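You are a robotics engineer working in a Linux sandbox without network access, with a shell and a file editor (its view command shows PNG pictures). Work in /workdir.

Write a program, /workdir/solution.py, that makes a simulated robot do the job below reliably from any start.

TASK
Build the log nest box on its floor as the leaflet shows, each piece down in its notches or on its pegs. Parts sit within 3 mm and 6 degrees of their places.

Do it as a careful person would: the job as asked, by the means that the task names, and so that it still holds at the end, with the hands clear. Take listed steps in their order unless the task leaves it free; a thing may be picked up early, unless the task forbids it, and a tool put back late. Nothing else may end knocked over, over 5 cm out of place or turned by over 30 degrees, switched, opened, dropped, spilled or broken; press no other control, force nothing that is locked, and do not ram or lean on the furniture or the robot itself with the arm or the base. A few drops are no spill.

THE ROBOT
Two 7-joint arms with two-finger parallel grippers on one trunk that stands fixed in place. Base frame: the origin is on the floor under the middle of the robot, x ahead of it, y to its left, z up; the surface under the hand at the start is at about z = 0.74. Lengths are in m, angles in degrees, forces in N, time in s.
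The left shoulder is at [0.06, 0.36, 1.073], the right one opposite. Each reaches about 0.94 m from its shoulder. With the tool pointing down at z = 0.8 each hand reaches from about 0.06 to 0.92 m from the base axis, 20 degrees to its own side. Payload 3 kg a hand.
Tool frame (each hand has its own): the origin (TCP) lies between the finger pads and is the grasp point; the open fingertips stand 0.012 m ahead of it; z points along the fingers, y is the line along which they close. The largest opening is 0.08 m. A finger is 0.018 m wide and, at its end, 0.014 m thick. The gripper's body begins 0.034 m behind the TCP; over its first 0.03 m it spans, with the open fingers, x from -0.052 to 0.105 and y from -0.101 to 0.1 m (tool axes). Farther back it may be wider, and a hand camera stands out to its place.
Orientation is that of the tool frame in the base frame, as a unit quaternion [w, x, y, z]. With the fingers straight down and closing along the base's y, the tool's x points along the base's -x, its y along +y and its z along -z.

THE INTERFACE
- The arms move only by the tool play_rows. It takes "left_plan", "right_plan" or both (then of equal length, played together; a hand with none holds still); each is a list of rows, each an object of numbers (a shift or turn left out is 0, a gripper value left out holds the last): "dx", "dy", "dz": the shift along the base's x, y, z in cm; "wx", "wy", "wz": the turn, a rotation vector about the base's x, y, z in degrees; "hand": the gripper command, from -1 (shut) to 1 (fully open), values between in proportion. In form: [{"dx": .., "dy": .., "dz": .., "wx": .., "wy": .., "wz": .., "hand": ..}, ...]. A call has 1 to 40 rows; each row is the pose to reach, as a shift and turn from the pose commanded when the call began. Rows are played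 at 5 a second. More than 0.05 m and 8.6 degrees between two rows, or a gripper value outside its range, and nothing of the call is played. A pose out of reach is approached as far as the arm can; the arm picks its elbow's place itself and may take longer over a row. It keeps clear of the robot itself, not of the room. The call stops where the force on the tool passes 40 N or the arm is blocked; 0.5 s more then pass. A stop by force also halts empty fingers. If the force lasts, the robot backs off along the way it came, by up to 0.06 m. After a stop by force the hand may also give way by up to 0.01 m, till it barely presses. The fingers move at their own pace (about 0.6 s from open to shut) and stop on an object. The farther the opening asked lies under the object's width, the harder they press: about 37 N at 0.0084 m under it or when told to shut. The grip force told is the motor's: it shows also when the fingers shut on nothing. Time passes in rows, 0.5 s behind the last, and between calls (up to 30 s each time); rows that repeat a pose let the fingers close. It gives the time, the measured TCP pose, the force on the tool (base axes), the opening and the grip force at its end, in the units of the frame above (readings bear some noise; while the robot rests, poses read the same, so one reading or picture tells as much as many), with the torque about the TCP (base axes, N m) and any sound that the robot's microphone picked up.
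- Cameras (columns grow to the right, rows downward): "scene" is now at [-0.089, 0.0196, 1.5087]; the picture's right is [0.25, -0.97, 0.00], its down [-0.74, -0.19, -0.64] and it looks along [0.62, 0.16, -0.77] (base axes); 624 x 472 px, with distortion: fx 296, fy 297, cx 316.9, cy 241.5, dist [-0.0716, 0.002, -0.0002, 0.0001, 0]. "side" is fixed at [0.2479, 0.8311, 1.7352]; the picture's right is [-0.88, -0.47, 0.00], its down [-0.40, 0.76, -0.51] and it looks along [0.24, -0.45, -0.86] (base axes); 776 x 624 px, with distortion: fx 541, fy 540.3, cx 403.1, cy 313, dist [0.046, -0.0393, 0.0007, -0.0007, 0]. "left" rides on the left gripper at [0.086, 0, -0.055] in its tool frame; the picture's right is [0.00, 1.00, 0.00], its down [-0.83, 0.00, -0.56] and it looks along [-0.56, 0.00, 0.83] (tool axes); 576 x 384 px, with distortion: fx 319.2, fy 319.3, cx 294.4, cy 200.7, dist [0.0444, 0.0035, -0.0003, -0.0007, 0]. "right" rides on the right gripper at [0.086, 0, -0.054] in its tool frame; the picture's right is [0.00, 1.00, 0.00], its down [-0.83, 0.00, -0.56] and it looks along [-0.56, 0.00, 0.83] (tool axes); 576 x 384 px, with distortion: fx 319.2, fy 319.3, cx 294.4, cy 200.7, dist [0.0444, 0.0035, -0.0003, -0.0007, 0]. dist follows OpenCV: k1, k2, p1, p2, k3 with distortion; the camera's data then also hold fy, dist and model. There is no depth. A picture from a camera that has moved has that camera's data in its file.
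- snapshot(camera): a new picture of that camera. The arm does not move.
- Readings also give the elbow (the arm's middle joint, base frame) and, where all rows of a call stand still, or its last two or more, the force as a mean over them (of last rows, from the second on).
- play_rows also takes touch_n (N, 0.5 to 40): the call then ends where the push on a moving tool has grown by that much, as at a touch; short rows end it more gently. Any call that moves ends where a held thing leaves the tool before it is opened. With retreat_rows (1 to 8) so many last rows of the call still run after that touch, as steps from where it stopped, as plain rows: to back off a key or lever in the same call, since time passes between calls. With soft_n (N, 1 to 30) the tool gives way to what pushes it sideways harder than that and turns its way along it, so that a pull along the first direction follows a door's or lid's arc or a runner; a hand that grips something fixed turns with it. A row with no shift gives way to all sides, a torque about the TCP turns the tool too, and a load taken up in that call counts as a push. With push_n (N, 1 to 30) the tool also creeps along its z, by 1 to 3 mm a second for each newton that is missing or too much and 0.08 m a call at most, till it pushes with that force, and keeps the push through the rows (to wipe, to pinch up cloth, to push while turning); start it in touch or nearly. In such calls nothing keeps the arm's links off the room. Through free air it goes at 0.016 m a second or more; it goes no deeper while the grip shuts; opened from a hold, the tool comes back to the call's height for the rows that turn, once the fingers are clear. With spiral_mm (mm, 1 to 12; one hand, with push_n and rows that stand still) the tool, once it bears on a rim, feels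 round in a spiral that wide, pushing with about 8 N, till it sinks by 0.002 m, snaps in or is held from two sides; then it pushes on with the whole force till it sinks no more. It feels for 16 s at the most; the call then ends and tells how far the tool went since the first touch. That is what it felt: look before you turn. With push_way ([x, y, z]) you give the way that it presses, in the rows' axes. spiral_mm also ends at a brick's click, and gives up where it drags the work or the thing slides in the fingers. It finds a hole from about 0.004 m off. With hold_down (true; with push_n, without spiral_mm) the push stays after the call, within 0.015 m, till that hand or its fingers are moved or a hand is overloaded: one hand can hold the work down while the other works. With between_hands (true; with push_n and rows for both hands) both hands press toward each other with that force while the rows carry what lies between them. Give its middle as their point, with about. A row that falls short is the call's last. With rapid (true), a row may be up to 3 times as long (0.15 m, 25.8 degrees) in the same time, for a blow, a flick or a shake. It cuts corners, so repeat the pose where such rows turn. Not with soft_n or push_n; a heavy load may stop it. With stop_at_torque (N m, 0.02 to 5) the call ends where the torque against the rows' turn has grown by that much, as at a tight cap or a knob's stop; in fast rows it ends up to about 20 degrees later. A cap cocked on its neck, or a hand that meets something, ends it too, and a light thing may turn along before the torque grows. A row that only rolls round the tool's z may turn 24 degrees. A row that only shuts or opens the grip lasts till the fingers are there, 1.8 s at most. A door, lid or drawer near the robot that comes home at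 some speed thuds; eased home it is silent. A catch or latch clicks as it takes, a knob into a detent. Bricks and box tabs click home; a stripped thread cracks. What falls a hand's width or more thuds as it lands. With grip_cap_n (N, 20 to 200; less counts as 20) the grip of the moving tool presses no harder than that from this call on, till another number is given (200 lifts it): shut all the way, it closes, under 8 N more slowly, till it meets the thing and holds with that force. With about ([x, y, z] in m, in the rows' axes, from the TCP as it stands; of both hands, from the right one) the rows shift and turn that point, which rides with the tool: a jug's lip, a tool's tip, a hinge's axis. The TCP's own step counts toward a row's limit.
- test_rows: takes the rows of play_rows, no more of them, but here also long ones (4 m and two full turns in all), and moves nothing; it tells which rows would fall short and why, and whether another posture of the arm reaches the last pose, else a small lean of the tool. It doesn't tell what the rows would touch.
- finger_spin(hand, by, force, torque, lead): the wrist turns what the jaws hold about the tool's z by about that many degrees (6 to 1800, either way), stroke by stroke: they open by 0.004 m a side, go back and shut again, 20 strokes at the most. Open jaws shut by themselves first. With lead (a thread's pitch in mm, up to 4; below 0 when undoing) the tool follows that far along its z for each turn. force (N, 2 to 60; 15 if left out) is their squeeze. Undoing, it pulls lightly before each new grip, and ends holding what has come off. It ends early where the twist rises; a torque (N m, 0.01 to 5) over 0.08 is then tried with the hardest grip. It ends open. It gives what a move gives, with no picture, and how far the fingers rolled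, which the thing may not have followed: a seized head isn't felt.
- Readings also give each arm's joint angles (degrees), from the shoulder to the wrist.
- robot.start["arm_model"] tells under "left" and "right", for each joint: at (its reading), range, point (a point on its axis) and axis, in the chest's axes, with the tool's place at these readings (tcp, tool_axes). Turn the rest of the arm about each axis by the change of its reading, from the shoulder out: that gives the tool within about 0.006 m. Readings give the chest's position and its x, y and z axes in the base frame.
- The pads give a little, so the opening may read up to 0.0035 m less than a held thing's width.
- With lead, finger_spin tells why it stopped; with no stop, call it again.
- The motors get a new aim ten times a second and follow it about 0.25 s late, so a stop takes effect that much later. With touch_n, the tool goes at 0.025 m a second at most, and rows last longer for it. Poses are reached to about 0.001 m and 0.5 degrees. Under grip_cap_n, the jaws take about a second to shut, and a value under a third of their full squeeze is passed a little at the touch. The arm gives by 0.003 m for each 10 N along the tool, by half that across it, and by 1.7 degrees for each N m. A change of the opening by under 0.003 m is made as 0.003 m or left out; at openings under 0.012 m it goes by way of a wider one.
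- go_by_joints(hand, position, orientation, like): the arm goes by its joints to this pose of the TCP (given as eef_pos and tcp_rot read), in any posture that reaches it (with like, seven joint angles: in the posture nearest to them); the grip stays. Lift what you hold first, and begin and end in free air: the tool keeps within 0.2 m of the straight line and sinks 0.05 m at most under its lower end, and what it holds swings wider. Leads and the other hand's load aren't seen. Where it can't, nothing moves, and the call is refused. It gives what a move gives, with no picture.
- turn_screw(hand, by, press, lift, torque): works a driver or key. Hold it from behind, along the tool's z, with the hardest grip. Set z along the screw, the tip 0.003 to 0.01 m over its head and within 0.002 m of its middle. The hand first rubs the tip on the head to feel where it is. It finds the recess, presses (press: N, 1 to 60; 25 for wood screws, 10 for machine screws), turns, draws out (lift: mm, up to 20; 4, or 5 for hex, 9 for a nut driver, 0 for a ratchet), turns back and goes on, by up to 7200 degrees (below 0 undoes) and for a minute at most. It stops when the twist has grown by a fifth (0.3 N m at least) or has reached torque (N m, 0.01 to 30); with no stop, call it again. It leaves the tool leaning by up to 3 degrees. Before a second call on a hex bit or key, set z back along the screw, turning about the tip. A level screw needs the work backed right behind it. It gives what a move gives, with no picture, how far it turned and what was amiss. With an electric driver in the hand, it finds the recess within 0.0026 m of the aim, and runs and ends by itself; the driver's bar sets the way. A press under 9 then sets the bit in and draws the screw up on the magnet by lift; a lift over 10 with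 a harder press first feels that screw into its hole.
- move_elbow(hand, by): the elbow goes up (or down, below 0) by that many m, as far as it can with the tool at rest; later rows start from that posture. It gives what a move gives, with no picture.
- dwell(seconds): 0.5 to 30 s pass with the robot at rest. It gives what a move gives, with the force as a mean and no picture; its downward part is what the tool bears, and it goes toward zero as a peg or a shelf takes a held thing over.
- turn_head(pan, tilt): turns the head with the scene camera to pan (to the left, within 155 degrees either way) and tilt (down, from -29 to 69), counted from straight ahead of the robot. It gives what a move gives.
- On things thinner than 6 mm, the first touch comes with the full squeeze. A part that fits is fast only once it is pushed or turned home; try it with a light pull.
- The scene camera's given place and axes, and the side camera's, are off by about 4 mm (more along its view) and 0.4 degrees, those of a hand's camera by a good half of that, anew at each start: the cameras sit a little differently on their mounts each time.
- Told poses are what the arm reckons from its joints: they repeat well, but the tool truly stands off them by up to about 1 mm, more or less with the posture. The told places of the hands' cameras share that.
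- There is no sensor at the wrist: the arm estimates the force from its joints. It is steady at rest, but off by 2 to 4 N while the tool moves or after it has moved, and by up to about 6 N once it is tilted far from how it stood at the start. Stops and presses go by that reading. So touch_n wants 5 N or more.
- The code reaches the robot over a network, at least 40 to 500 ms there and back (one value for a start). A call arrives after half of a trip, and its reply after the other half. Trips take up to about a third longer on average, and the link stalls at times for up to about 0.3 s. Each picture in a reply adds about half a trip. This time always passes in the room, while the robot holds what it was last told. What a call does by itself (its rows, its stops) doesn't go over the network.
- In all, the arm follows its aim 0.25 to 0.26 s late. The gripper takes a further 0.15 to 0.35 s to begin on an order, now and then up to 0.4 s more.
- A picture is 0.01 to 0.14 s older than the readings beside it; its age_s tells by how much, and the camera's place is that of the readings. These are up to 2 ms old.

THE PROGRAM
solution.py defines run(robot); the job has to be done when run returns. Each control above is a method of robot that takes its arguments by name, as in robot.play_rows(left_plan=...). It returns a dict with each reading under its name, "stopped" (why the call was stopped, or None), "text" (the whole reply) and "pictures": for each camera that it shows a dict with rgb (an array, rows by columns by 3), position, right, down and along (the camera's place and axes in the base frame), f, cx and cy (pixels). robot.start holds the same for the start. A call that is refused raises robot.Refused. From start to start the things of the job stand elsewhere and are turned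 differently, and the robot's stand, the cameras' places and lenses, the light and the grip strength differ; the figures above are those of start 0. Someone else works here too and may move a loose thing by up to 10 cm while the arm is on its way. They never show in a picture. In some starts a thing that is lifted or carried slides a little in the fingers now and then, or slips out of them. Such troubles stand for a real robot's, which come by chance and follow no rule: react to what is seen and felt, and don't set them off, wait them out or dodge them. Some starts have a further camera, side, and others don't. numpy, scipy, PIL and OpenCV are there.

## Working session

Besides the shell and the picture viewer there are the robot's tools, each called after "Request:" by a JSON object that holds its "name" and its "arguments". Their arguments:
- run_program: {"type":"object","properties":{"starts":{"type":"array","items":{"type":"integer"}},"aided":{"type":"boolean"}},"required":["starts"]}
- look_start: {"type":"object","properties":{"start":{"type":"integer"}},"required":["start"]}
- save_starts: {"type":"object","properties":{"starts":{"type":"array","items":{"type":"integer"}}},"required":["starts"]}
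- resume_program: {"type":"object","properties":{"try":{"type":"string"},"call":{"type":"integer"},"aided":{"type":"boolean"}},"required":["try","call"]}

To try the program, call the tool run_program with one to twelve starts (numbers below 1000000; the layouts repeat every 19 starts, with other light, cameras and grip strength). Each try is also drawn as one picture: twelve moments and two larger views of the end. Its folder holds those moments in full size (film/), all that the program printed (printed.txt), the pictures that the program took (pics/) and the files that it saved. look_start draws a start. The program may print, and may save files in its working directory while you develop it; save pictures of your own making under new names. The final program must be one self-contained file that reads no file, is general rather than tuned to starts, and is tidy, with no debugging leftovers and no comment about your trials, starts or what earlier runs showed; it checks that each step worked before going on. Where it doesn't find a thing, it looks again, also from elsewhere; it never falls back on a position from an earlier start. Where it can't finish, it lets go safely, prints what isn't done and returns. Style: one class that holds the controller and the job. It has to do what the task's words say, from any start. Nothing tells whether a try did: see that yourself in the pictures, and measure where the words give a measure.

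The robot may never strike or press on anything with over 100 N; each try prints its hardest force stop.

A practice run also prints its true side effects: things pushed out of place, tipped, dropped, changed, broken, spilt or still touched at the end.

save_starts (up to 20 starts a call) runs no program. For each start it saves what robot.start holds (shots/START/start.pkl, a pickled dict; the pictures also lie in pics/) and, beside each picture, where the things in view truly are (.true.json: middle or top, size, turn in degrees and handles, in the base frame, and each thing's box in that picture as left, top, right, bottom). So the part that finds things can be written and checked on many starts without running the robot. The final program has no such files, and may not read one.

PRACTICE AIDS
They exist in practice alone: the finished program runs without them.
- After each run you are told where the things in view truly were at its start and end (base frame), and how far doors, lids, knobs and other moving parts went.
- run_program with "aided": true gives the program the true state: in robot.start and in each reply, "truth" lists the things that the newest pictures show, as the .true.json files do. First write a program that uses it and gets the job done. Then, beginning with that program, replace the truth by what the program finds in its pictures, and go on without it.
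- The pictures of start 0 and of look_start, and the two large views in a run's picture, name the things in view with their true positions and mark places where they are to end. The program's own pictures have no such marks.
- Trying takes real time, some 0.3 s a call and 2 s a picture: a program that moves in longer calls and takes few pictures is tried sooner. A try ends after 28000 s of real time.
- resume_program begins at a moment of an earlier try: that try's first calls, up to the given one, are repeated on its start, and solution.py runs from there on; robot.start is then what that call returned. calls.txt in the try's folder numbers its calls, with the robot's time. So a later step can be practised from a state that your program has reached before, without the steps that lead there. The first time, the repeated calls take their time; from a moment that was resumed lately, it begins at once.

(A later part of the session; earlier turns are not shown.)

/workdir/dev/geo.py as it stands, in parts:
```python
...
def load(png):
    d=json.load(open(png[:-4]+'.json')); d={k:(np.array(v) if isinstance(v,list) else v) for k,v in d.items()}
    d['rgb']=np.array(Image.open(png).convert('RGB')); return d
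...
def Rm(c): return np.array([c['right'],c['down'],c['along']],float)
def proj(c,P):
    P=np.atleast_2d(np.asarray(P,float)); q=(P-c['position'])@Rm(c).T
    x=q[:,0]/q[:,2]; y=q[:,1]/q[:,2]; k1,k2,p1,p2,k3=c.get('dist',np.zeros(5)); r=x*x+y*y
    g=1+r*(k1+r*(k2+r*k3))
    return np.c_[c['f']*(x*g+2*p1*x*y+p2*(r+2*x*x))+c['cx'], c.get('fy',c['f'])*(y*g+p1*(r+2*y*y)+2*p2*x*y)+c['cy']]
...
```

View /workdir/v/a.png

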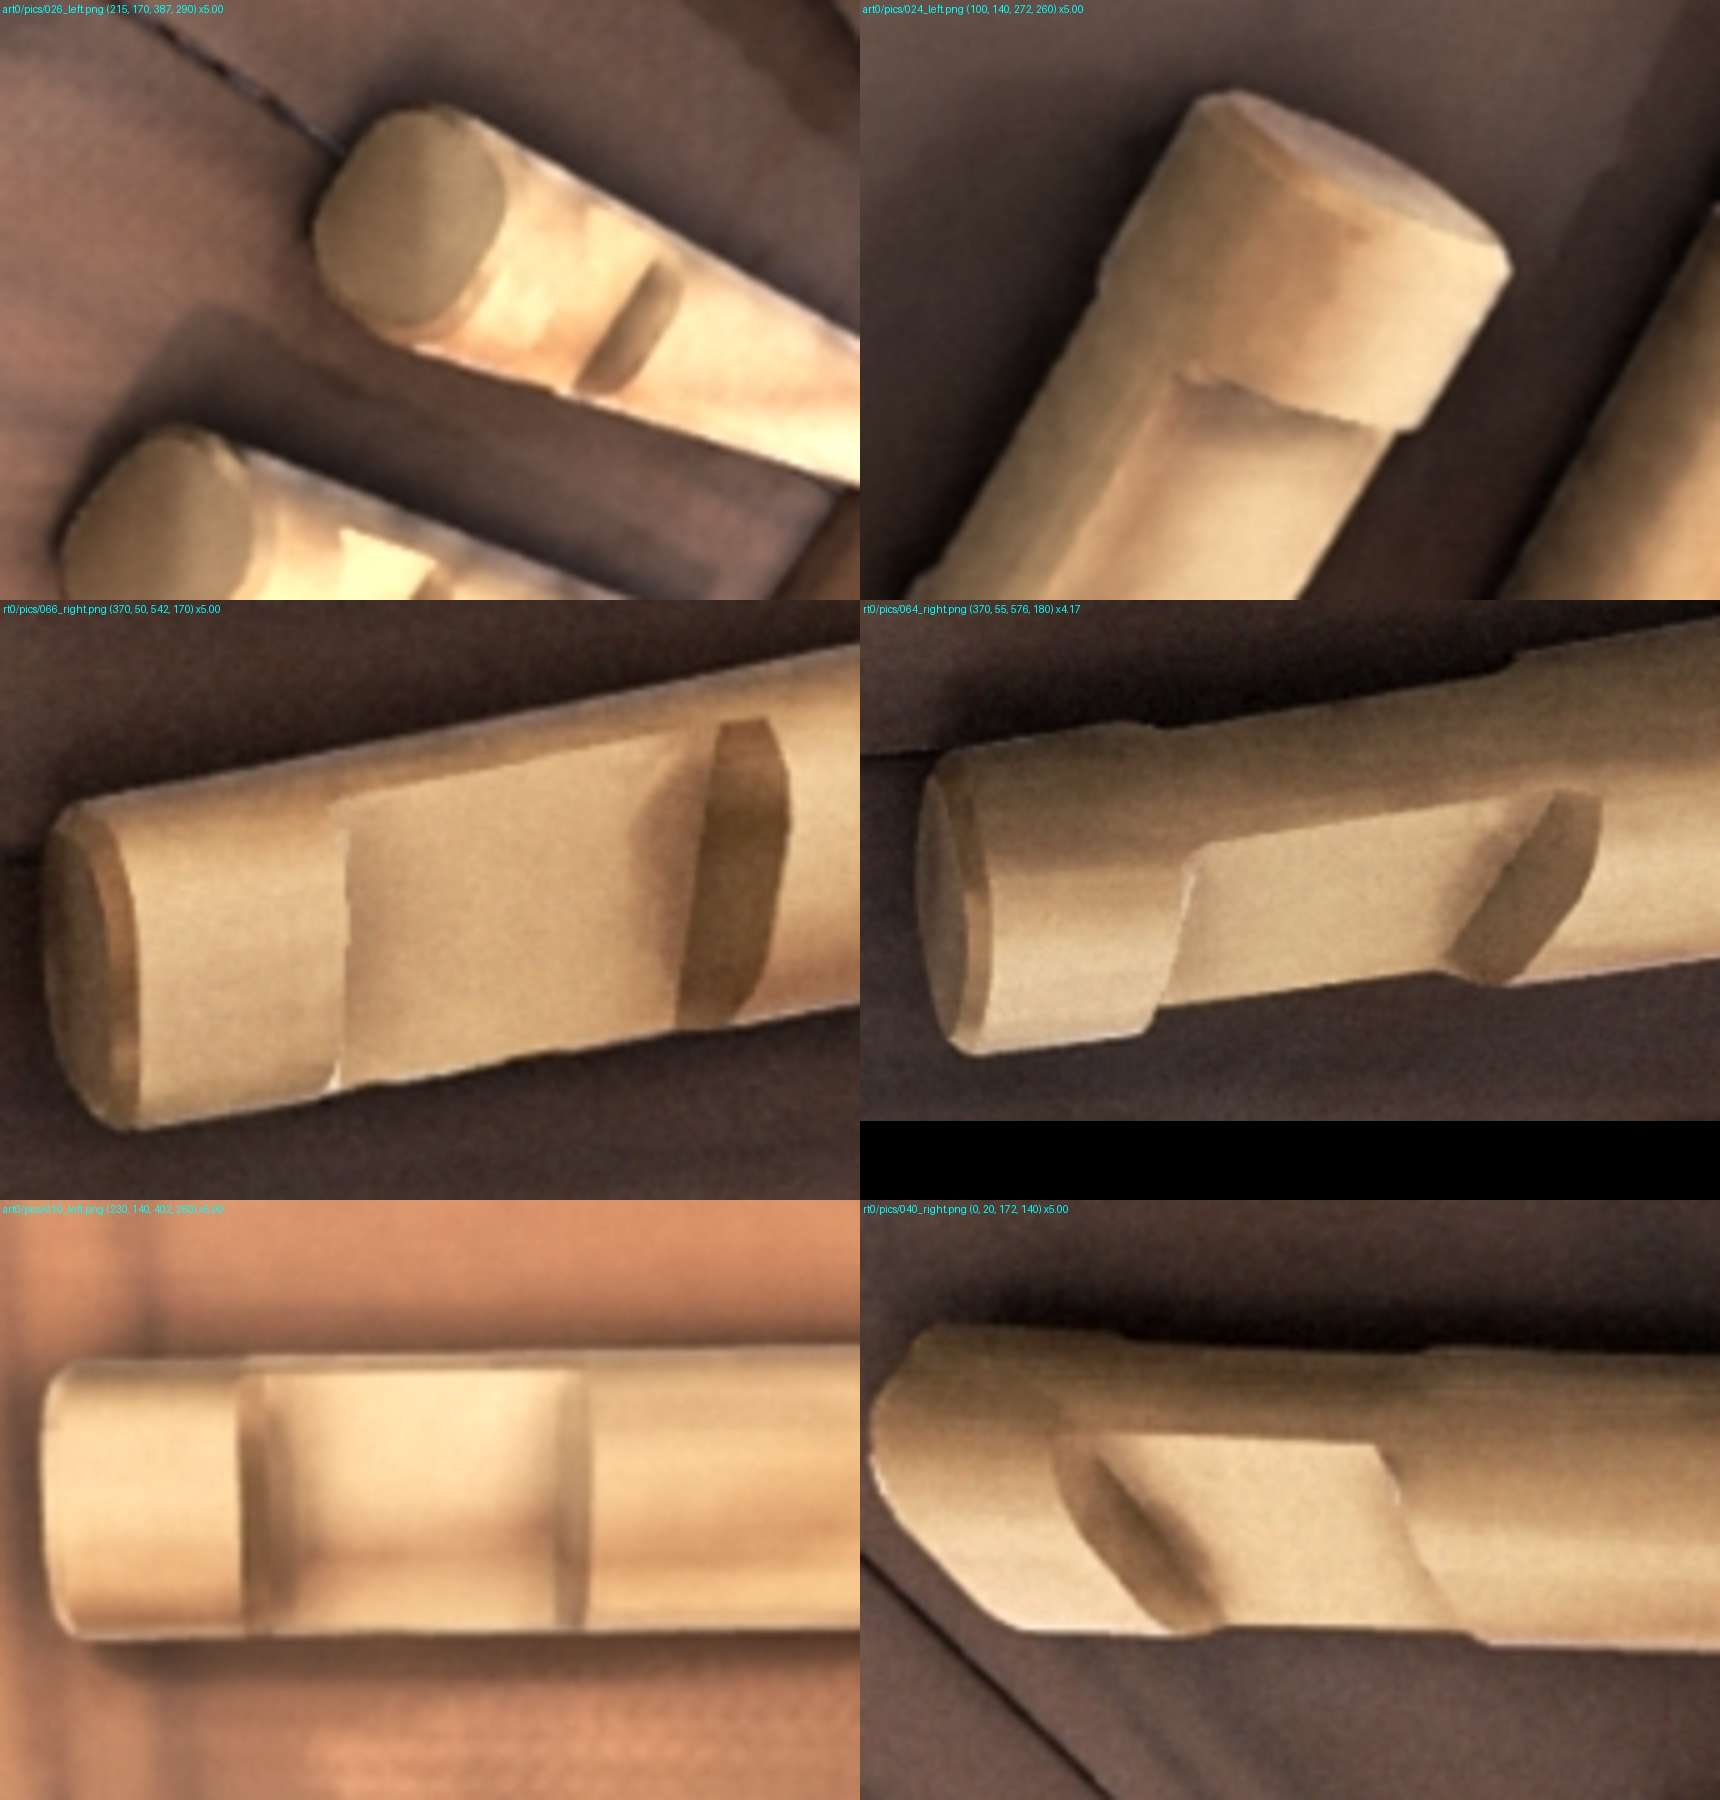

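```bash
cd /workdir; cat > dev/shapefit.py <<'E'
# development only: fits shape parameters, poses and camera mounts to pictures
import numpy as np, cv2, sys
from scipy.spatial import ConvexHull
from scipy.spatial.transform import Rotation as Rot
from scipy.ndimage import map_coordinates, gaussian_filter1d
from geo import *
def loft(rings):
    rings=np.array(rings,float); m,n,_=rings.shape
    V=rings.reshape(-1,3); F=[[i*n+j,i*n+(j+1)%n,(i+1)*n+(j+1)%n,(i+1)*n+j] for i in range(m-1) for j in range(n)]
    F+=[list(range(n))[::-1],list(range((m-1)*n,m*n))]
    return V,F
def edges(V,F,step):
    key=[tuple(k) for k in np.round(V*1e3).astype(int)]; first={}
    idx=[first.setdefault(k,i) for i,k in enumerate(key)]
    E={}; vol=0; 
    for f in F:
        p=V[f]; nn=np.cross(p,np.roll(p,-1,0)).sum(0); a=np.linalg.norm(nn)
        if a<1e-5: continue
        vol+=nn@p[0]
        for a0,b0 in zip(f,f[1:]+f[:1]):
            i,j=idx[a0],idx[b0]
            if i!=j: E.setdefault((min(i,j),max(i,j)),[]).append(nn/a)
    out=[]
    for (i,j),ns in E.items():
        if len(ns)!=2 or ns[0]@ns[1]>0.99999: continue
        k=max(1,int(round(np.linalg.norm(V[i]-V[j])/step)))
        for t in (np.arange(k)+.5)/k: out.append([i,j,t,*(ns[0]*np.sign(vol)),*(ns[1]*np.sign(vol))])
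    return np.array(out)
class Model:
    def __init__(s,fn,par,step=1.5):
        s.fn=fn; s.step=step; s.set(par)
    def set(s,par):
        bodies,solids=s.fn(par); off=0; Es=[]
        for b in bodies:
            V,F=loft(b); e=edges(V,F,s.step); e[:,:2]+=off; off+=len(V); Es.append(e)
        s.E=np.vstack(Es); s.i=s.E[:,0].astype(int); s.j=s.E[:,1].astype(int); s.t=s.E[:,2:3]; s.n1=s.E[:,3:6]; s.n2=s.E[:,6:9]
        s.H=[np.unique(np.round(ConvexHull(np.reshape(x,(-1,3))/1e3).equations,7),axis=0) for x in solids]
        s.P,s.T=s.pts(par)
    def pts(s,par):
        V=np.vstack([np.reshape(b,(-1,3)) for b in s.fn(par)[0]])/1e3
        T=V[s.j]-V[s.i]
        return V[s.i]+T*s.t, T/np.linalg.norm(T,axis=1,keepdims=True)
def hidden(H,eye,P,shrink=2e-4):
    out=np.zeros(len(P),bool)
    for h in H:
        a=P@h[:,:3].T+h[:,3]+shrink; b=(eye@h[:,:3].T+h[:,3]+shrink)[None]
        with np.errstate(all='ignore'): t=a/(a-b)
        t0=np.where(a>0,np.where(b<=0,t,np.inf),0).max(1); t1=np.where(b>0,np.where(a<=0,t,-np.inf),1).min(1)
        out|=t0<t1
    return out
def section(e,n=32,r=11,zn=5.5):
    a=(np.arange(n))*2*np.pi/n
    y=r*np.sign(np.cos(a))*abs(np.cos(a))**(2/e); z=r*np.sign(np.sin(a))*abs(np.sin(a))**(2/e)
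    for k,sg in ((2,1),(n//2-2,1),(n//2+2,-1),(n-2,-1)):
        z[k]=sg*zn; y[k]=np.sign(y[k])*r*(1-(zn/r)**e)**(1/e)
    return y,z
def logrings(L,c,p,half=False):
    y,z=section(p['e'],r=p['r'],zn=p['zn'])
    if half: z=np.maximum(z,0)
    zc=np.clip(z,-p['zn'],p['zn']); fl=(abs(z)-abs(zc))/(p['r']-p['zn'])*p['flare']; o=np.ones_like(y); k=1-p['ch']/p['r']
    R=[np.c_[(c-p['nw']/2)*o-fl,y,z],np.c_[(c-p['nw']/2)*o,y,zc],np.c_[(c+p['nw']/2)*o,y,zc],np.c_[(c+p['nw']/2)*o+fl,y,z],np.c_[(L/2-p['ch'])*o,y,z],np.c_[L/2*o,y*k,z*k]]
    R=[r*[-1,1,1] for r in R[::-1]]+R
    return np.array(R)
def logsol(R): return [R[0:4],R[3:5],R[4:8],R[7:9],R[8:]]
def box(x0,x1,y0,y1,z0,z1,ch=0):
    if not ch: return np.array([[[x0,y0,z],[x1,y0,z],[x1,y1,z],[x0,y1,z]] for z in (z0,z1)],float)
    def ring(z,i): return [[x0+ch,y0+i,z],[x1-ch,y0+i,z],[x1-i,y0+ch,z],[x1-i,y1-ch,z],[x1-ch,y1-i,z],[x0+ch,y1-i,z],[x0+i,y1-ch,z],[x0+i,y0+ch,z]]
    return np.array([ring(z0,ch),ring(z0+ch,0),ring(z1-ch,0),ring(z1,ch)],float)
def lathe(prof,n=24):
    a=np.arange(n)*2*np.pi/n
    return np.array([np.c_[r*np.cos(a),r*np.sin(a),z+0*a] for r,z in prof])
def m_long(p): R=logrings(p['LL'],p['cl'],p); return [R],logsol(R)
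def m_short(p): R=logrings(p['LS'],p['cs'],p); return [R],logsol(R)
def m_ridge(p):
    R=logrings(p['LR'],p['cr'],p); g=lathe([(p['pr'],10.5),(p['pr'],11+p['rh']-p['pc']),(p['pr']-p['pc2'],11+p['rh'])]); return [R,g],logsol(R)+[g]
def m_floor(p):
    b=box(-p['FX']/2,p['FX']/2,-p['FY']/2,p['FY']/2,0,p['FZ'],p['fc']); R=logrings(p['LF'],p['cf'],p,True)[:,:17,[1,0,2]]
    S=[R+[k*p['sx'],0,p['FZ']] for k in (-1,1)]
    return [b]+S,[b]+logsol(S[0])+logsol(S[1])
def m_gable(p):
    W=p['GW']/2; c=p['gc']; w=p['gnw']/2; f=p['gfl']; d=p['gnd']
    half=[(c-w-f,0),(c-w,d),(c+w,d),(c+w+f,0),(W,0),(W,p['ge']),(p['gtx'],p['gtz']),(p['gux'],p['gtz']),(p['gbx'],p['gbz'])]
    pr=np.array(half+[(-x,z) for x,z in half[::-1]]); t=p['GT']/2
    G=np.array([np.c_[pr[:,0],0*pr[:,0]+y,pr[:,1]] for y in (-t,t)])
    sl=np.arctan2(p['gtz']-p['ge'],W-p['gtx']); z=p['ge']+(W-p['gpx'])*np.tan(sl)
    g=lathe([(p['pr'],0),(p['pr'],p['gh']-p['pc']),(p['pr']-p['pc2'],p['gh'])]); g=g@Rot.from_euler('y',sl).as_matrix().T+[p['gpx'],0,z]
    s1=G[:,[2,5,6,7,8,1]]; s0=G[:,[0,8,9,17]]
    return [G,g,g*[-1,1,1]],[s0,s1,s1*[-1,1,1],g,g*[-1,1,1]]
def m_holed(p):
    B,S=m_gable(p); h=lathe([(p['hr'],-p['GT']/2),(p['hr'],p['GT']/2)])[:,:,[0,2,1]]+[0,0,p['hz']]
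    return B+[h],S
def m_roof(p):
    b=box(-p['RL']/2,p['RL']/2,-p['RW']/2,p['RW']/2,0,p['RT']); h=box(-p['HL']/2,p['HL']/2,p['hy']-p['HW']/2,p['hy']+p['HW']/2,p['RT'],p['RT']+p['HH'],p['hc'])
    o=[lathe([(p['or'],0),(p['or'],p['RT'])])+[k*p['ox'],p['oy'],0] for k in (-1,1)]
    return [b,h]+o,[b,h]
def m_chim(p):
    c=lathe([(p['cr0'],0),(p['cr0'],p['cz0']),(p['cr1'],p['cz1']),(p['cr1'],p['cz2']),(0.3,p['cz3'])]); return [c],[c[:2],c[1:]]
def fingers(shape):
    m=np.ones(shape[:2],np.uint8)
    cv2.fillPoly(m,[np.array([[20,384],[105,288],[182,288],[186,345],[160,384]]),np.array([[576,384],[576,360],[482,288],[412,288],[406,345],[425,384]])],0); return m
def adj(c,m):
    c=dict(c); R=Rm(c); c['position']=c['position']+R.T@m[:3]/1e3; R=(R.T@Rot.from_rotvec(m[3:6],degrees=True).as_matrix()).T
    c['right'],c['down'],c['along']=R; return c
def pose(v): return Rot.from_euler('z',v[3],degrees=True).as_matrix(),np.array(v[:3])/1e3
def visible(c,name,things,models):
    kind,v=things[name]; M=models[kind]; R,t=pose(v); eye=R.T@(c['position']-t); d=eye-M.P
    a=(M.n1*d).sum(1)>0; b=(M.n2*d).sum(1)>0; sil=a!=b; cr=(a&b)&((M.n1*M.n2).sum(1)<0.8)
    i=np.flatnonzero(sil|cr); W=M.P[i]@R.T+t; ok=(W-c['position'])@c['along']>0.03
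    ok&=np.abs(((W-c['position'])@Rm(c).T)[:,:2]).max(1)<1.1*((W-c['position'])@c['along'])
    i=i[ok];W=W[ok]
    if not len(i): return i,sil[i]
    u=proj(c,W); h,w=c['rgb'].shape[:2]; ok=(u[:,0]>6)&(u[:,0]<w-7)&(u[:,1]>6)&(u[:,1]<h-7); i=i[ok];W=W[ok];u=u[ok]
    ok=fingers(c['rgb'].shape)[u[:,1].astype(int),u[:,0].astype(int)]>0
    for n2,(k2,v2) in things.items():
        R2,t2=pose(v2); ok&=~hidden(models[k2].H,R2.T@(c['position']-t2),(W-t2)@R2)
    return i[ok],sil[i[ok]]
def search(c,u,n,rad):
    s=np.arange(-rad-2,rad+2.01,0.5); tg=n[:,::-1]*[1,-1]; img=c.setdefault('lin',(c['rgb']/255.).astype(np.float32)**1.5)
    prof=0
    for o in (-1,0,1):
        q=u[:,None]+n[:,None]*s[None,:,None]+o*tg[:,None]
        prof=prof+cv2.remap(img,q[...,0].astype(np.float32),q[...,1].astype(np.float32),cv2.INTER_CUBIC,borderMode=cv2.BORDER_REPLICATE)/3
    g=np.linalg.norm(gaussian_filter1d(prof,1.4,axis=1,order=1),axis=2)*2
    pk=(g[:,1:-1]>=g[:,:-2])&(g[:,1:-1]>g[:,2:])
    sc=np.where(pk,g[:,1:-1]*np.exp(-.5*(s[1:-1]/rad)**2*2),0); sc[:,:3]=0; sc[:,-3:]=0
    k=sc.argmax(1)+1; r=np.arange(len(u)); a,b,d=g[r,k-1],g[r,k],g[r,k+1]
    off=s[k]+0.25*(a-d)/np.minimum(a-2*b+d,-1e-9)
    return off,np.where(sc.max(1)>0,b/(prof[r,k].mean(1)+0.08),0)
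def solve(pics,things,fns,par,free,mounts,rads,use=None,fixz=False,freemount=True,verbose=True,picoff=None):
    names=list(things); 
    if picoff is None: picoff={k:np.zeros(3) for k in pics}
    for rad in rads:
        models={k:Model(fns[k],par) for k in {t[0] for t in things.values()}}
        dP={k:{f:(M.pts({**par,f:par[f]+1e-2})[0]-M.P)/1e-2 for f in free} for k,M in models.items()}
        cols={}; 
        def col(k,n): 
            if k not in cols: cols[k]=(sum(v[1] for v in cols.values()),n)
        for f in free: col(f,1)
        for n in names: col(('t',n),4)
        for m in mounts: col(('m',m),6)
        for k in pics: col(('p',k),3)
        col('bias',1)
        N=sum(v[1] for v in cols.values()); Js=[];rs=[];ws=[]
        for k,(c0,m) in pics.items():
            c1=dict(c0); c1['position']=c0['position']+picoff[k]/1e3; c=adj(c1,mounts[m])
            for n in names:
                if use and not use(k,n): continue
                i,sil=visible(c,n,things,models)
                if len(i)<8: continue
                kind,v=things[n]; M=models[kind]; R,t=pose(v); W=M.P[i]@R.T+t; u=proj(c,W); tg=proj(c,W+M.T[i]@R.T*1e-4)-u
                ln=np.linalg.norm(tg,axis=1); tg/=ln[:,None]; nn=tg[:,::-1]*[1,-1]
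                out=((proj(c,W+(M.n1[i]+M.n2[i])@R.T*1e-4)-u)*nn).sum(1); nn*=np.where(out<0,-1,1)[:,None]
                off,st=search(c,u,nn,rad)
                J=np.zeros((len(i),N)); G=np.stack([((proj(c,W+e*1e-5)-u)*nn).sum(1)/1e-5 for e in np.eye(3)],1)
                for f in free: J[:,cols[f][0]]=(G*(dP[kind][f][i]@R.T)).sum(1)
                a=cols[('t',n)][0]; J[:,a:a+3]=G/1e3; J[:,a+3]=(G*np.cross([0,0,np.pi/180],W-t)).sum(1)
                a=cols[('p',k)][0]; J[:,a:a+3]=-G/1e3
                a=cols[('m',m)][0]
                for q in range(6): J[:,a+q]=((proj(adj(c1,mounts[m]+np.eye(6)[q]*1e-2),W)-u)*nn).sum(1)/1e-2
                J[:,cols['bias'][0]]=sil*(kind!='chim')
                Js.append(J);rs.append(off);ws.append(np.clip((st-0.03)/0.12,0,1)*np.where(sil,1,.6)*np.clip(ln*5,0,1))
        J=np.vstack(Js);r=np.concatenate(rs);w=np.concatenate(ws); pr=np.ones(N)*0.5; x0=np.zeros(N)
        for m in mounts:
            a=cols[('m',m)][0]; pr[a:a+6]=np.array([1,1,1,100,100,100])*(1 if freemount else 1e8); x0[a:a+6]=-mounts[m]*freemount
        for k in pics: a=cols[('p',k)][0]; pr[a:a+3]=60; x0[a:a+3]=-picoff[k]
        for n in names: a=cols[('t',n)][0]; pr[a+2]=1e4; x0[a+2]=(751 if things[n][0] in('long','short','ridge') else 740)-things[n][1][2]
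        pr[cols['bias'][0]]=100
        x=np.zeros(N)
        for it in range(8):
            e=r-J@x; ww=w/(1+(e/max(.4,rad/4))**2)**(1 if it<3 else 2); A=J.T@(J*ww[:,None])+np.diag(pr); x=np.linalg.solve(A,J.T@(ww*r)+pr*x0)
        for f in free: par[f]+=x[cols[f][0]]
        for n in names: a=cols[('t',n)][0]; things[n]=(things[n][0],np.array(things[n][1])+x[a:a+4])
        for m in mounts: a=cols[('m',m)][0]; mounts[m]=mounts[m]+x[a:a+6]
        for k in pics: a=cols[('p',k)][0]; picoff[k]=picoff[k]+x[a:a+3]
        if verbose: print('rad',rad,'n',len(r),'med',np.median(abs(e[w>.3])).round(3),'bias',x[cols['bias'][0]].round(2))
    return picoff
def overlay(c0,mount,things,fns,par,k=3,off=0):
    c1=dict(c0); c1['position']=c0['position']+off/1e3; c=adj(c1,mount); models={q:Model(fns[q],par) for q in {t[0] for t in things.values()}}
    im=cv2.resize(c['rgb'],None,fx=k,fy=k,interpolation=cv2.INTER_CUBIC)
    for n,(kind,v) in things.items():
        i,sil=visible(c,n,things,models)
        if not len(i): continue
        R,t=pose(v)
        for u,s in zip(proj(c,models[kind].P[i]@R.T+t),sil): cv2.circle(im,tuple(np.round(((u+.5)*k-.5)*8).astype(int)),8,(0,255,255) if s else (0,0,255),-1,cv2.LINE_AA,3)
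    return im
FNS=dict(long=m_long,short=m_short,ridge=m_ridge,floor=m_floor,gable=m_gable,holed=m_holed,roof=m_roof,chim=m_chim)
E
cat > dev/fit1.py <<'E'
import sys; sys.path.insert(0,'dev')
from shapefit import *
p='runs/004_start0/pics/'
par=dict(e=3,r=11,zn=5.5,flare=2.5,nw=23,ch=1.2,LL=188,cl=68,LS=152,cs=50,FX=210,FY=170,FZ=20,fc=1.0,LF=152,cf=50,sx=68)
pics={k:(load(p+k+'_left.png'),'L') for k in ('002','004','007','010','014','016','019','021','024','026')}
things={'f':('floor',[543,223,740,1])}
for n,(x,y,a) in enumerate([(367,389,-95),(431,433,-92),(482,431,-84),(538,451,-87),(585,435,-90),(636,469,81)]): things[f'l{n}']=('long',[x,y,751,a])
for n,(x,y,a) in enumerate([(413,9,53),(500,0,93),(562,-6,-94),(621,3,-98)]): things[f's{n}']=('short',[x,y,751,a])
mounts={'L':np.zeros(6)}
po=solve(pics,things,FNS,par,[],mounts,[8,6,4])
po=solve(pics,things,FNS,par,['e','flare','nw','ch','cl','cs','cf','sx','FZ','fc','LF','zn','LL','LS','FX','FY','r'],mounts,[4,3,3,2,2,2],picoff=po)
print({k:round(v,2) for k,v in par.items()}); print(mounts); print({k:v.round(2) for k,v in po.items()})
for n,t in things.items(): print(n,t[1].round(1))
Image.fromarray(np.vstack([overlay(pics[k][0],mounts['L'],things,FNS,par,3,po[k])[:900] for k in ('010','014')])).save('v/a.png')
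pickle.dump((par,mounts,things),open('dev/fit1.pkl','wb'))
E
time python3 dev/fit1.py
```

```text
rad 8 n 27590 med 0.684 bias 0.28
rad 6 n 26999 med 0.55 bias 0.2
rad 4 n 26929 med 0.493 bias 0.2
rad 4 n 26937 med 0.272 bias -0.1
rad 3 n 26759 med 0.243 bias -0.12
rad 3 n 26470 med 0.241 bias -0.12
rad 2 n 26480 med 0.231 bias -0.11
rad 2 n 26496 med 0.232 bias -0.11
rad 2 n 26495 med 0.232 bias -0.11
{'e': np.float64(2.89), 'r': np.float64(11.27), 'zn': np.float64(5.57), 'flare': np.float64(1.95), 'nw': np.float64(22.61), 'ch': np.float64(1.58), 'LL': np.float64(187.86), 'cl': np.float64(65.88), 'LS': np.float64(151.53), 'cs': np.float64(47.96), 'FX': np.float64(209.12), 'FY': np.float64(169.17), 'FZ': np.float64(19.68), 'fc': np.float64(0.33), 'LF': np.float64(152.03), 'cf': np.float64(47.9), 'sx': np.float64(66.0)}
{'L': array([-1.87154607, -1.1881509 ,  3.93771944, -0.04005039,  0.17669926,
       -0.05535135])}
{'002': array([ 0.15,  0.23, -0.16]), '004': array([ 0.28, -0.26, -0.12]), '007': array([ 0.33, -0.2 , -0.23]), '010': array([-0.12, -0.19,  0.13]), '014': array([-0.2 , -0.06, -0.03]), '016': array([-0.08,  0.23,  0.04]), '019': array([0.08, 0.11, 0.11]), '021': array([ 0.03,  0.28, -0.16]), '024': array([-0.12, -0.17,  0.01]), '026': array([-0.35,  0.03, -0.13])}
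f [542.5 222.8 740.    1.2]
l0 [366.9 387.8 751.  -95.2]
l1 [429.8 431.8 751.  -91.7]
l2 [481.  430.1 751.  -84.5]
l3 [537.2 450.9 751.  -87. ]
l4 [584.2 434.5 751.  -90.1]
l5 [635.2 468.4 751.   81.2]
s0 [412.5   9.6 751.   52.9]
s1 [4.998e+02 1.000e-01 7.510e+02 9.340e+01]
s2 [561.4  -5.5 751.  -94.3]
s3 [620.1   3.7 751.  -98. ]
real	0m14.835s
user	0m16.212s
sys	0m0.266s
```

View /workdir/v/a.png

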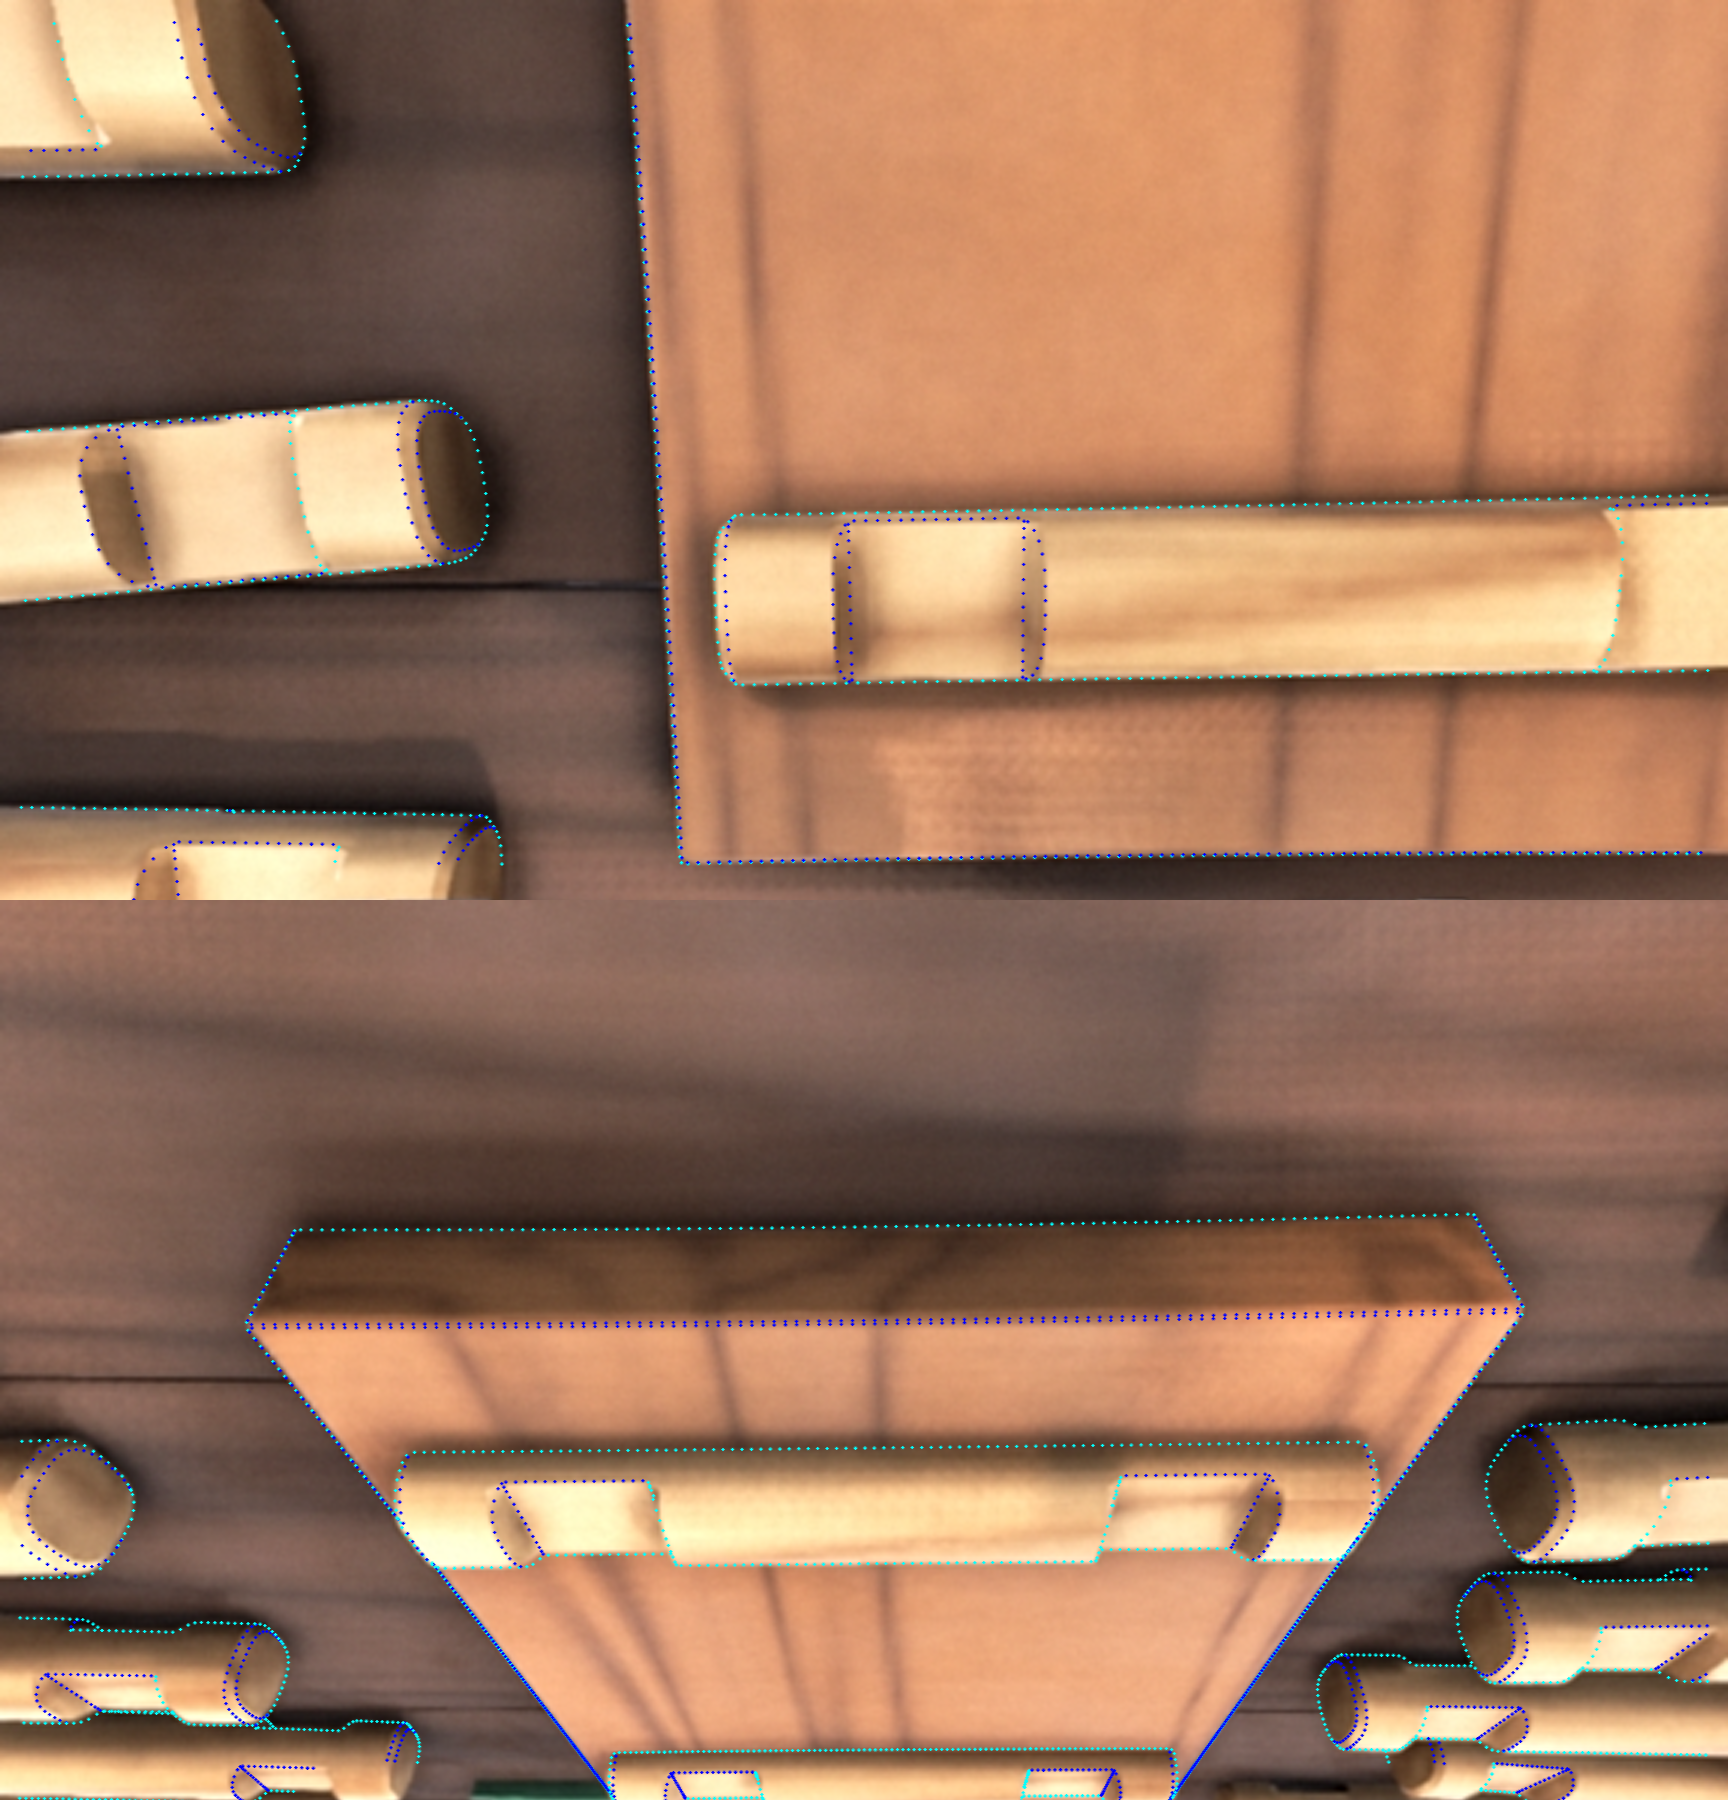

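```bash
cd /workdir; cat > dev/fit2.py <<'E'
import sys; sys.path.insert(0,'dev')
from shapefit import *
p='runs/004_start0/pics/'
par=dict(e=3,r=11,zn=5.5,flare=2,nw=22.8,ch=1.5,LL=188,cl=66,LS=152,cs=48,FX=210,FY=170,FZ=20,fc=0,LF=152,cf=48,sx=66,
 LR=188,cr=66,pr=3.5,rh=12,pc=1.5,pc2=1.2,GW=152,gc=48,gnw=22.8,gfl=2,gnd=5.5,ge=17,gtx=14,gtz=62,gux=13.4,gbx=11.4,gbz=56,GT=22,gpx=57,gh=12,hr=13,hz=27,
 cr0=8.5,cr1=11,cz0=33,cz1=33.1,cz2=35,cz3=42)
pics={k:(load(p+k+'_right.png'),'R') for k in ('040','043','045','048','050','053','055','059','061','064','066','069')}
things={}
for n,(x,y,a) in enumerate([(413,9,53),(500,0,93),(562,-6,-94),(621,3,-98),(513,-269,-1),(758,-43,-83)]): things[f's{n}']=('short',[x,y,751,a])
mounts={'R':np.zeros(6)}
po=solve(pics,things,FNS,par,[],mounts,[10,8,6,4,3])
print(mounts)
C={k:adj(v[0],mounts['R']) for k,v in pics.items()}
print('plain pegs',tri([(C['043'],[148,207]),(C['045'],[167,201])]),tri([(C['043'],[396,213]),(C['045'],[386,204])]))
print('holed pegs',tri([(C['055'],[177,215]),(C['053'],[190,217])]),tri([(C['055'],[422,208]),(C['053'],[405,209])]))
print('ridge peg',tri([(C['059'],[302,226]),(C['061'],[302,229])]),onz(C['059'],[[128,224],[478,210]],.751))
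print('chim',tri([(C['064'],[302,253]),(C['069'],[268,242])]))
pickle.dump((par,mounts,things,po),open('dev/fit2.pkl','wb'))
E
time python3 dev/fit2.py
```

```text
rad 10 n 9903 med 0.528 bias 0.01
rad 8 n 10152 med 0.391 bias 0.07
rad 6 n 10173 med 0.356 bias 0.09
rad 4 n 10176 med 0.328 bias 0.11
rad 3 n 10176 med 0.308 bias 0.11
{'R': array([-1.43070773, -1.15585499, -2.20431209, -0.05140281,  0.31325316,
       -0.08345488])}
plain pegs [ 0.54021713 -0.19738092  0.77768869] [ 0.42128154 -0.19609768  0.78036459]
holed pegs [ 0.41004072 -0.11867474  0.77975032] [ 0.52973015 -0.11676876  0.77603809]
ridge peg [ 0.68243535 -0.0458432   0.77418738] [[ 0.68082604 -0.14379613  0.751     ]
 [ 0.68309035  0.05358491  0.751     ]]
chim [ 0.79994738 -0.15162903  0.78356275]
real	0m2.562s
user	0m3.211s
sys	0m0.114s
```

```bash
cd /workdir; cat > dev/fit3.py <<'E'
import sys; sys.path.insert(0,'dev')
from shapefit import *
p='runs/004_start0/pics/'
par,mounts,things,po=pickle.load(open('dev/fit2.pkl','rb'))
pics={k:(load(p+k+'_right.png'),'R') for k in ('040','043','045','048','050','053','055','059','061','064','066','069')}
things['g']=('gable',[480,-196.5,740,0]);things['h']=('holed',[468,-116,740,2]);things['r']=('ridge',[682,-45,751,89.5]);things['c']=('chim',[800,-151.6,740,0])
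par['cz3']=43.5
fr='LR cr pr rh GW gc gnw gfl gnd ge gtx gtz gux gbx gbz GT gpx gh hr hz cr0 cr1 cz0 cz2 cz3'.split()
po=solve(pics,things,FNS,par,[],mounts,[8,6,4],picoff=po)
def chim(p): return m_chim({**p,'cz1':p['cz0']+0.01})
FNS['chim']=chim
po=solve(pics,things,FNS,par,fr,mounts,[8,6,6,4,4,3,3,2,2],picoff=po)
print({k:round(float(par[k]),2) for k in fr}); print(mounts)
for n,t in things.items(): print(n,np.round(t[1],1))
o=lambda k,y0,y1,x0,x1,s=3:overlay(pics[k][0],mounts['R'],things,FNS,par,s,po[k])[y0*s:y1*s,x0*s:x1*s]
Image.fromarray(np.vstack([np.hstack([o('055',130,380,140,450),o('053',120,370,140,450)]),np.hstack([o('048',60,310,60,370),o('061',130,380,130,440)])])).save('v/a.png')
Image.fromarray(np.hstack([o('064',130,270,250,350,6),o('069',120,260,220,320,6),o('066',150,290,250,350,6)])).save('v/b.png')
pickle.dump((par,mounts,things,po),open('dev/fit3.pkl','wb'))
E
time python3 dev/fit3.py
```

```text
rad 8 n 19450 med 0.656 bias -0.07
rad 6 n 19475 med 0.566 bias -0.04
rad 4 n 19462 med 0.497 bias -0.01
rad 8 n 19456 med 0.395 bias 0.03
rad 6 n 20077 med 0.323 bias 0.05
rad 6 n 20062 med 0.316 bias 0.05
rad 4 n 20018 med 0.295 bias 0.07
rad 4 n 20029 med 0.294 bias 0.07
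rad 3 n 19999 med 0.279 bias 0.08
rad 3 n 19717 med 0.277 bias 0.08
rad 2 n 19957 med 0.269 bias 0.08
rad 2 n 19686 med 0.267 bias 0.08
{'LR': 187.92, 'cr': 65.86, 'pr': 3.7, 'rh': 13.92, 'GW': 151.47, 'gc': 48.02, 'gnw': 22.71, 'gfl': 2.62, 'gnd': 5.62, 'ge': 12.7, 'gtx': 13.13, 'gtz': 61.51, 'gux': 13.02, 'gbx': 14.12, 'gbz': 55.94, 'GT': 21.54, 'gpx': 52.74, 'gh': 12.21, 'hr': 15.46, 'hz': 29.74, 'cr0': 9.86, 'cr1': 12.43, 'cz0': 36.37, 'cz2': 36.1, 'cz3': 43.1}
{'R': array([-1.45781289, -1.19752717, -2.18164512, -0.04635757,  0.31640737,
       -0.07806961])}
s0 [413.4   8.  751.   53.2]
s1 [500.7  -1.4 751.   93.5]
s2 [562.7  -7.  751.  -94.2]
s3 [621.2   1.6 751.  -97.8]
s4 [ 5.136e+02 -2.698e+02  7.510e+02 -7.000e-01]
s5 [758.8 -44.1 751.  -82.5]
g [ 481.1 -197.   740.    -1.3]
h [ 468.8 -117.3  740.     2.4]
r [681.7 -45.6 751.   89.7]
c [ 800.  -151.8  740.    -3.6]
real	0m16.175s
user	0m18.218s
sys	0m0.220s
```

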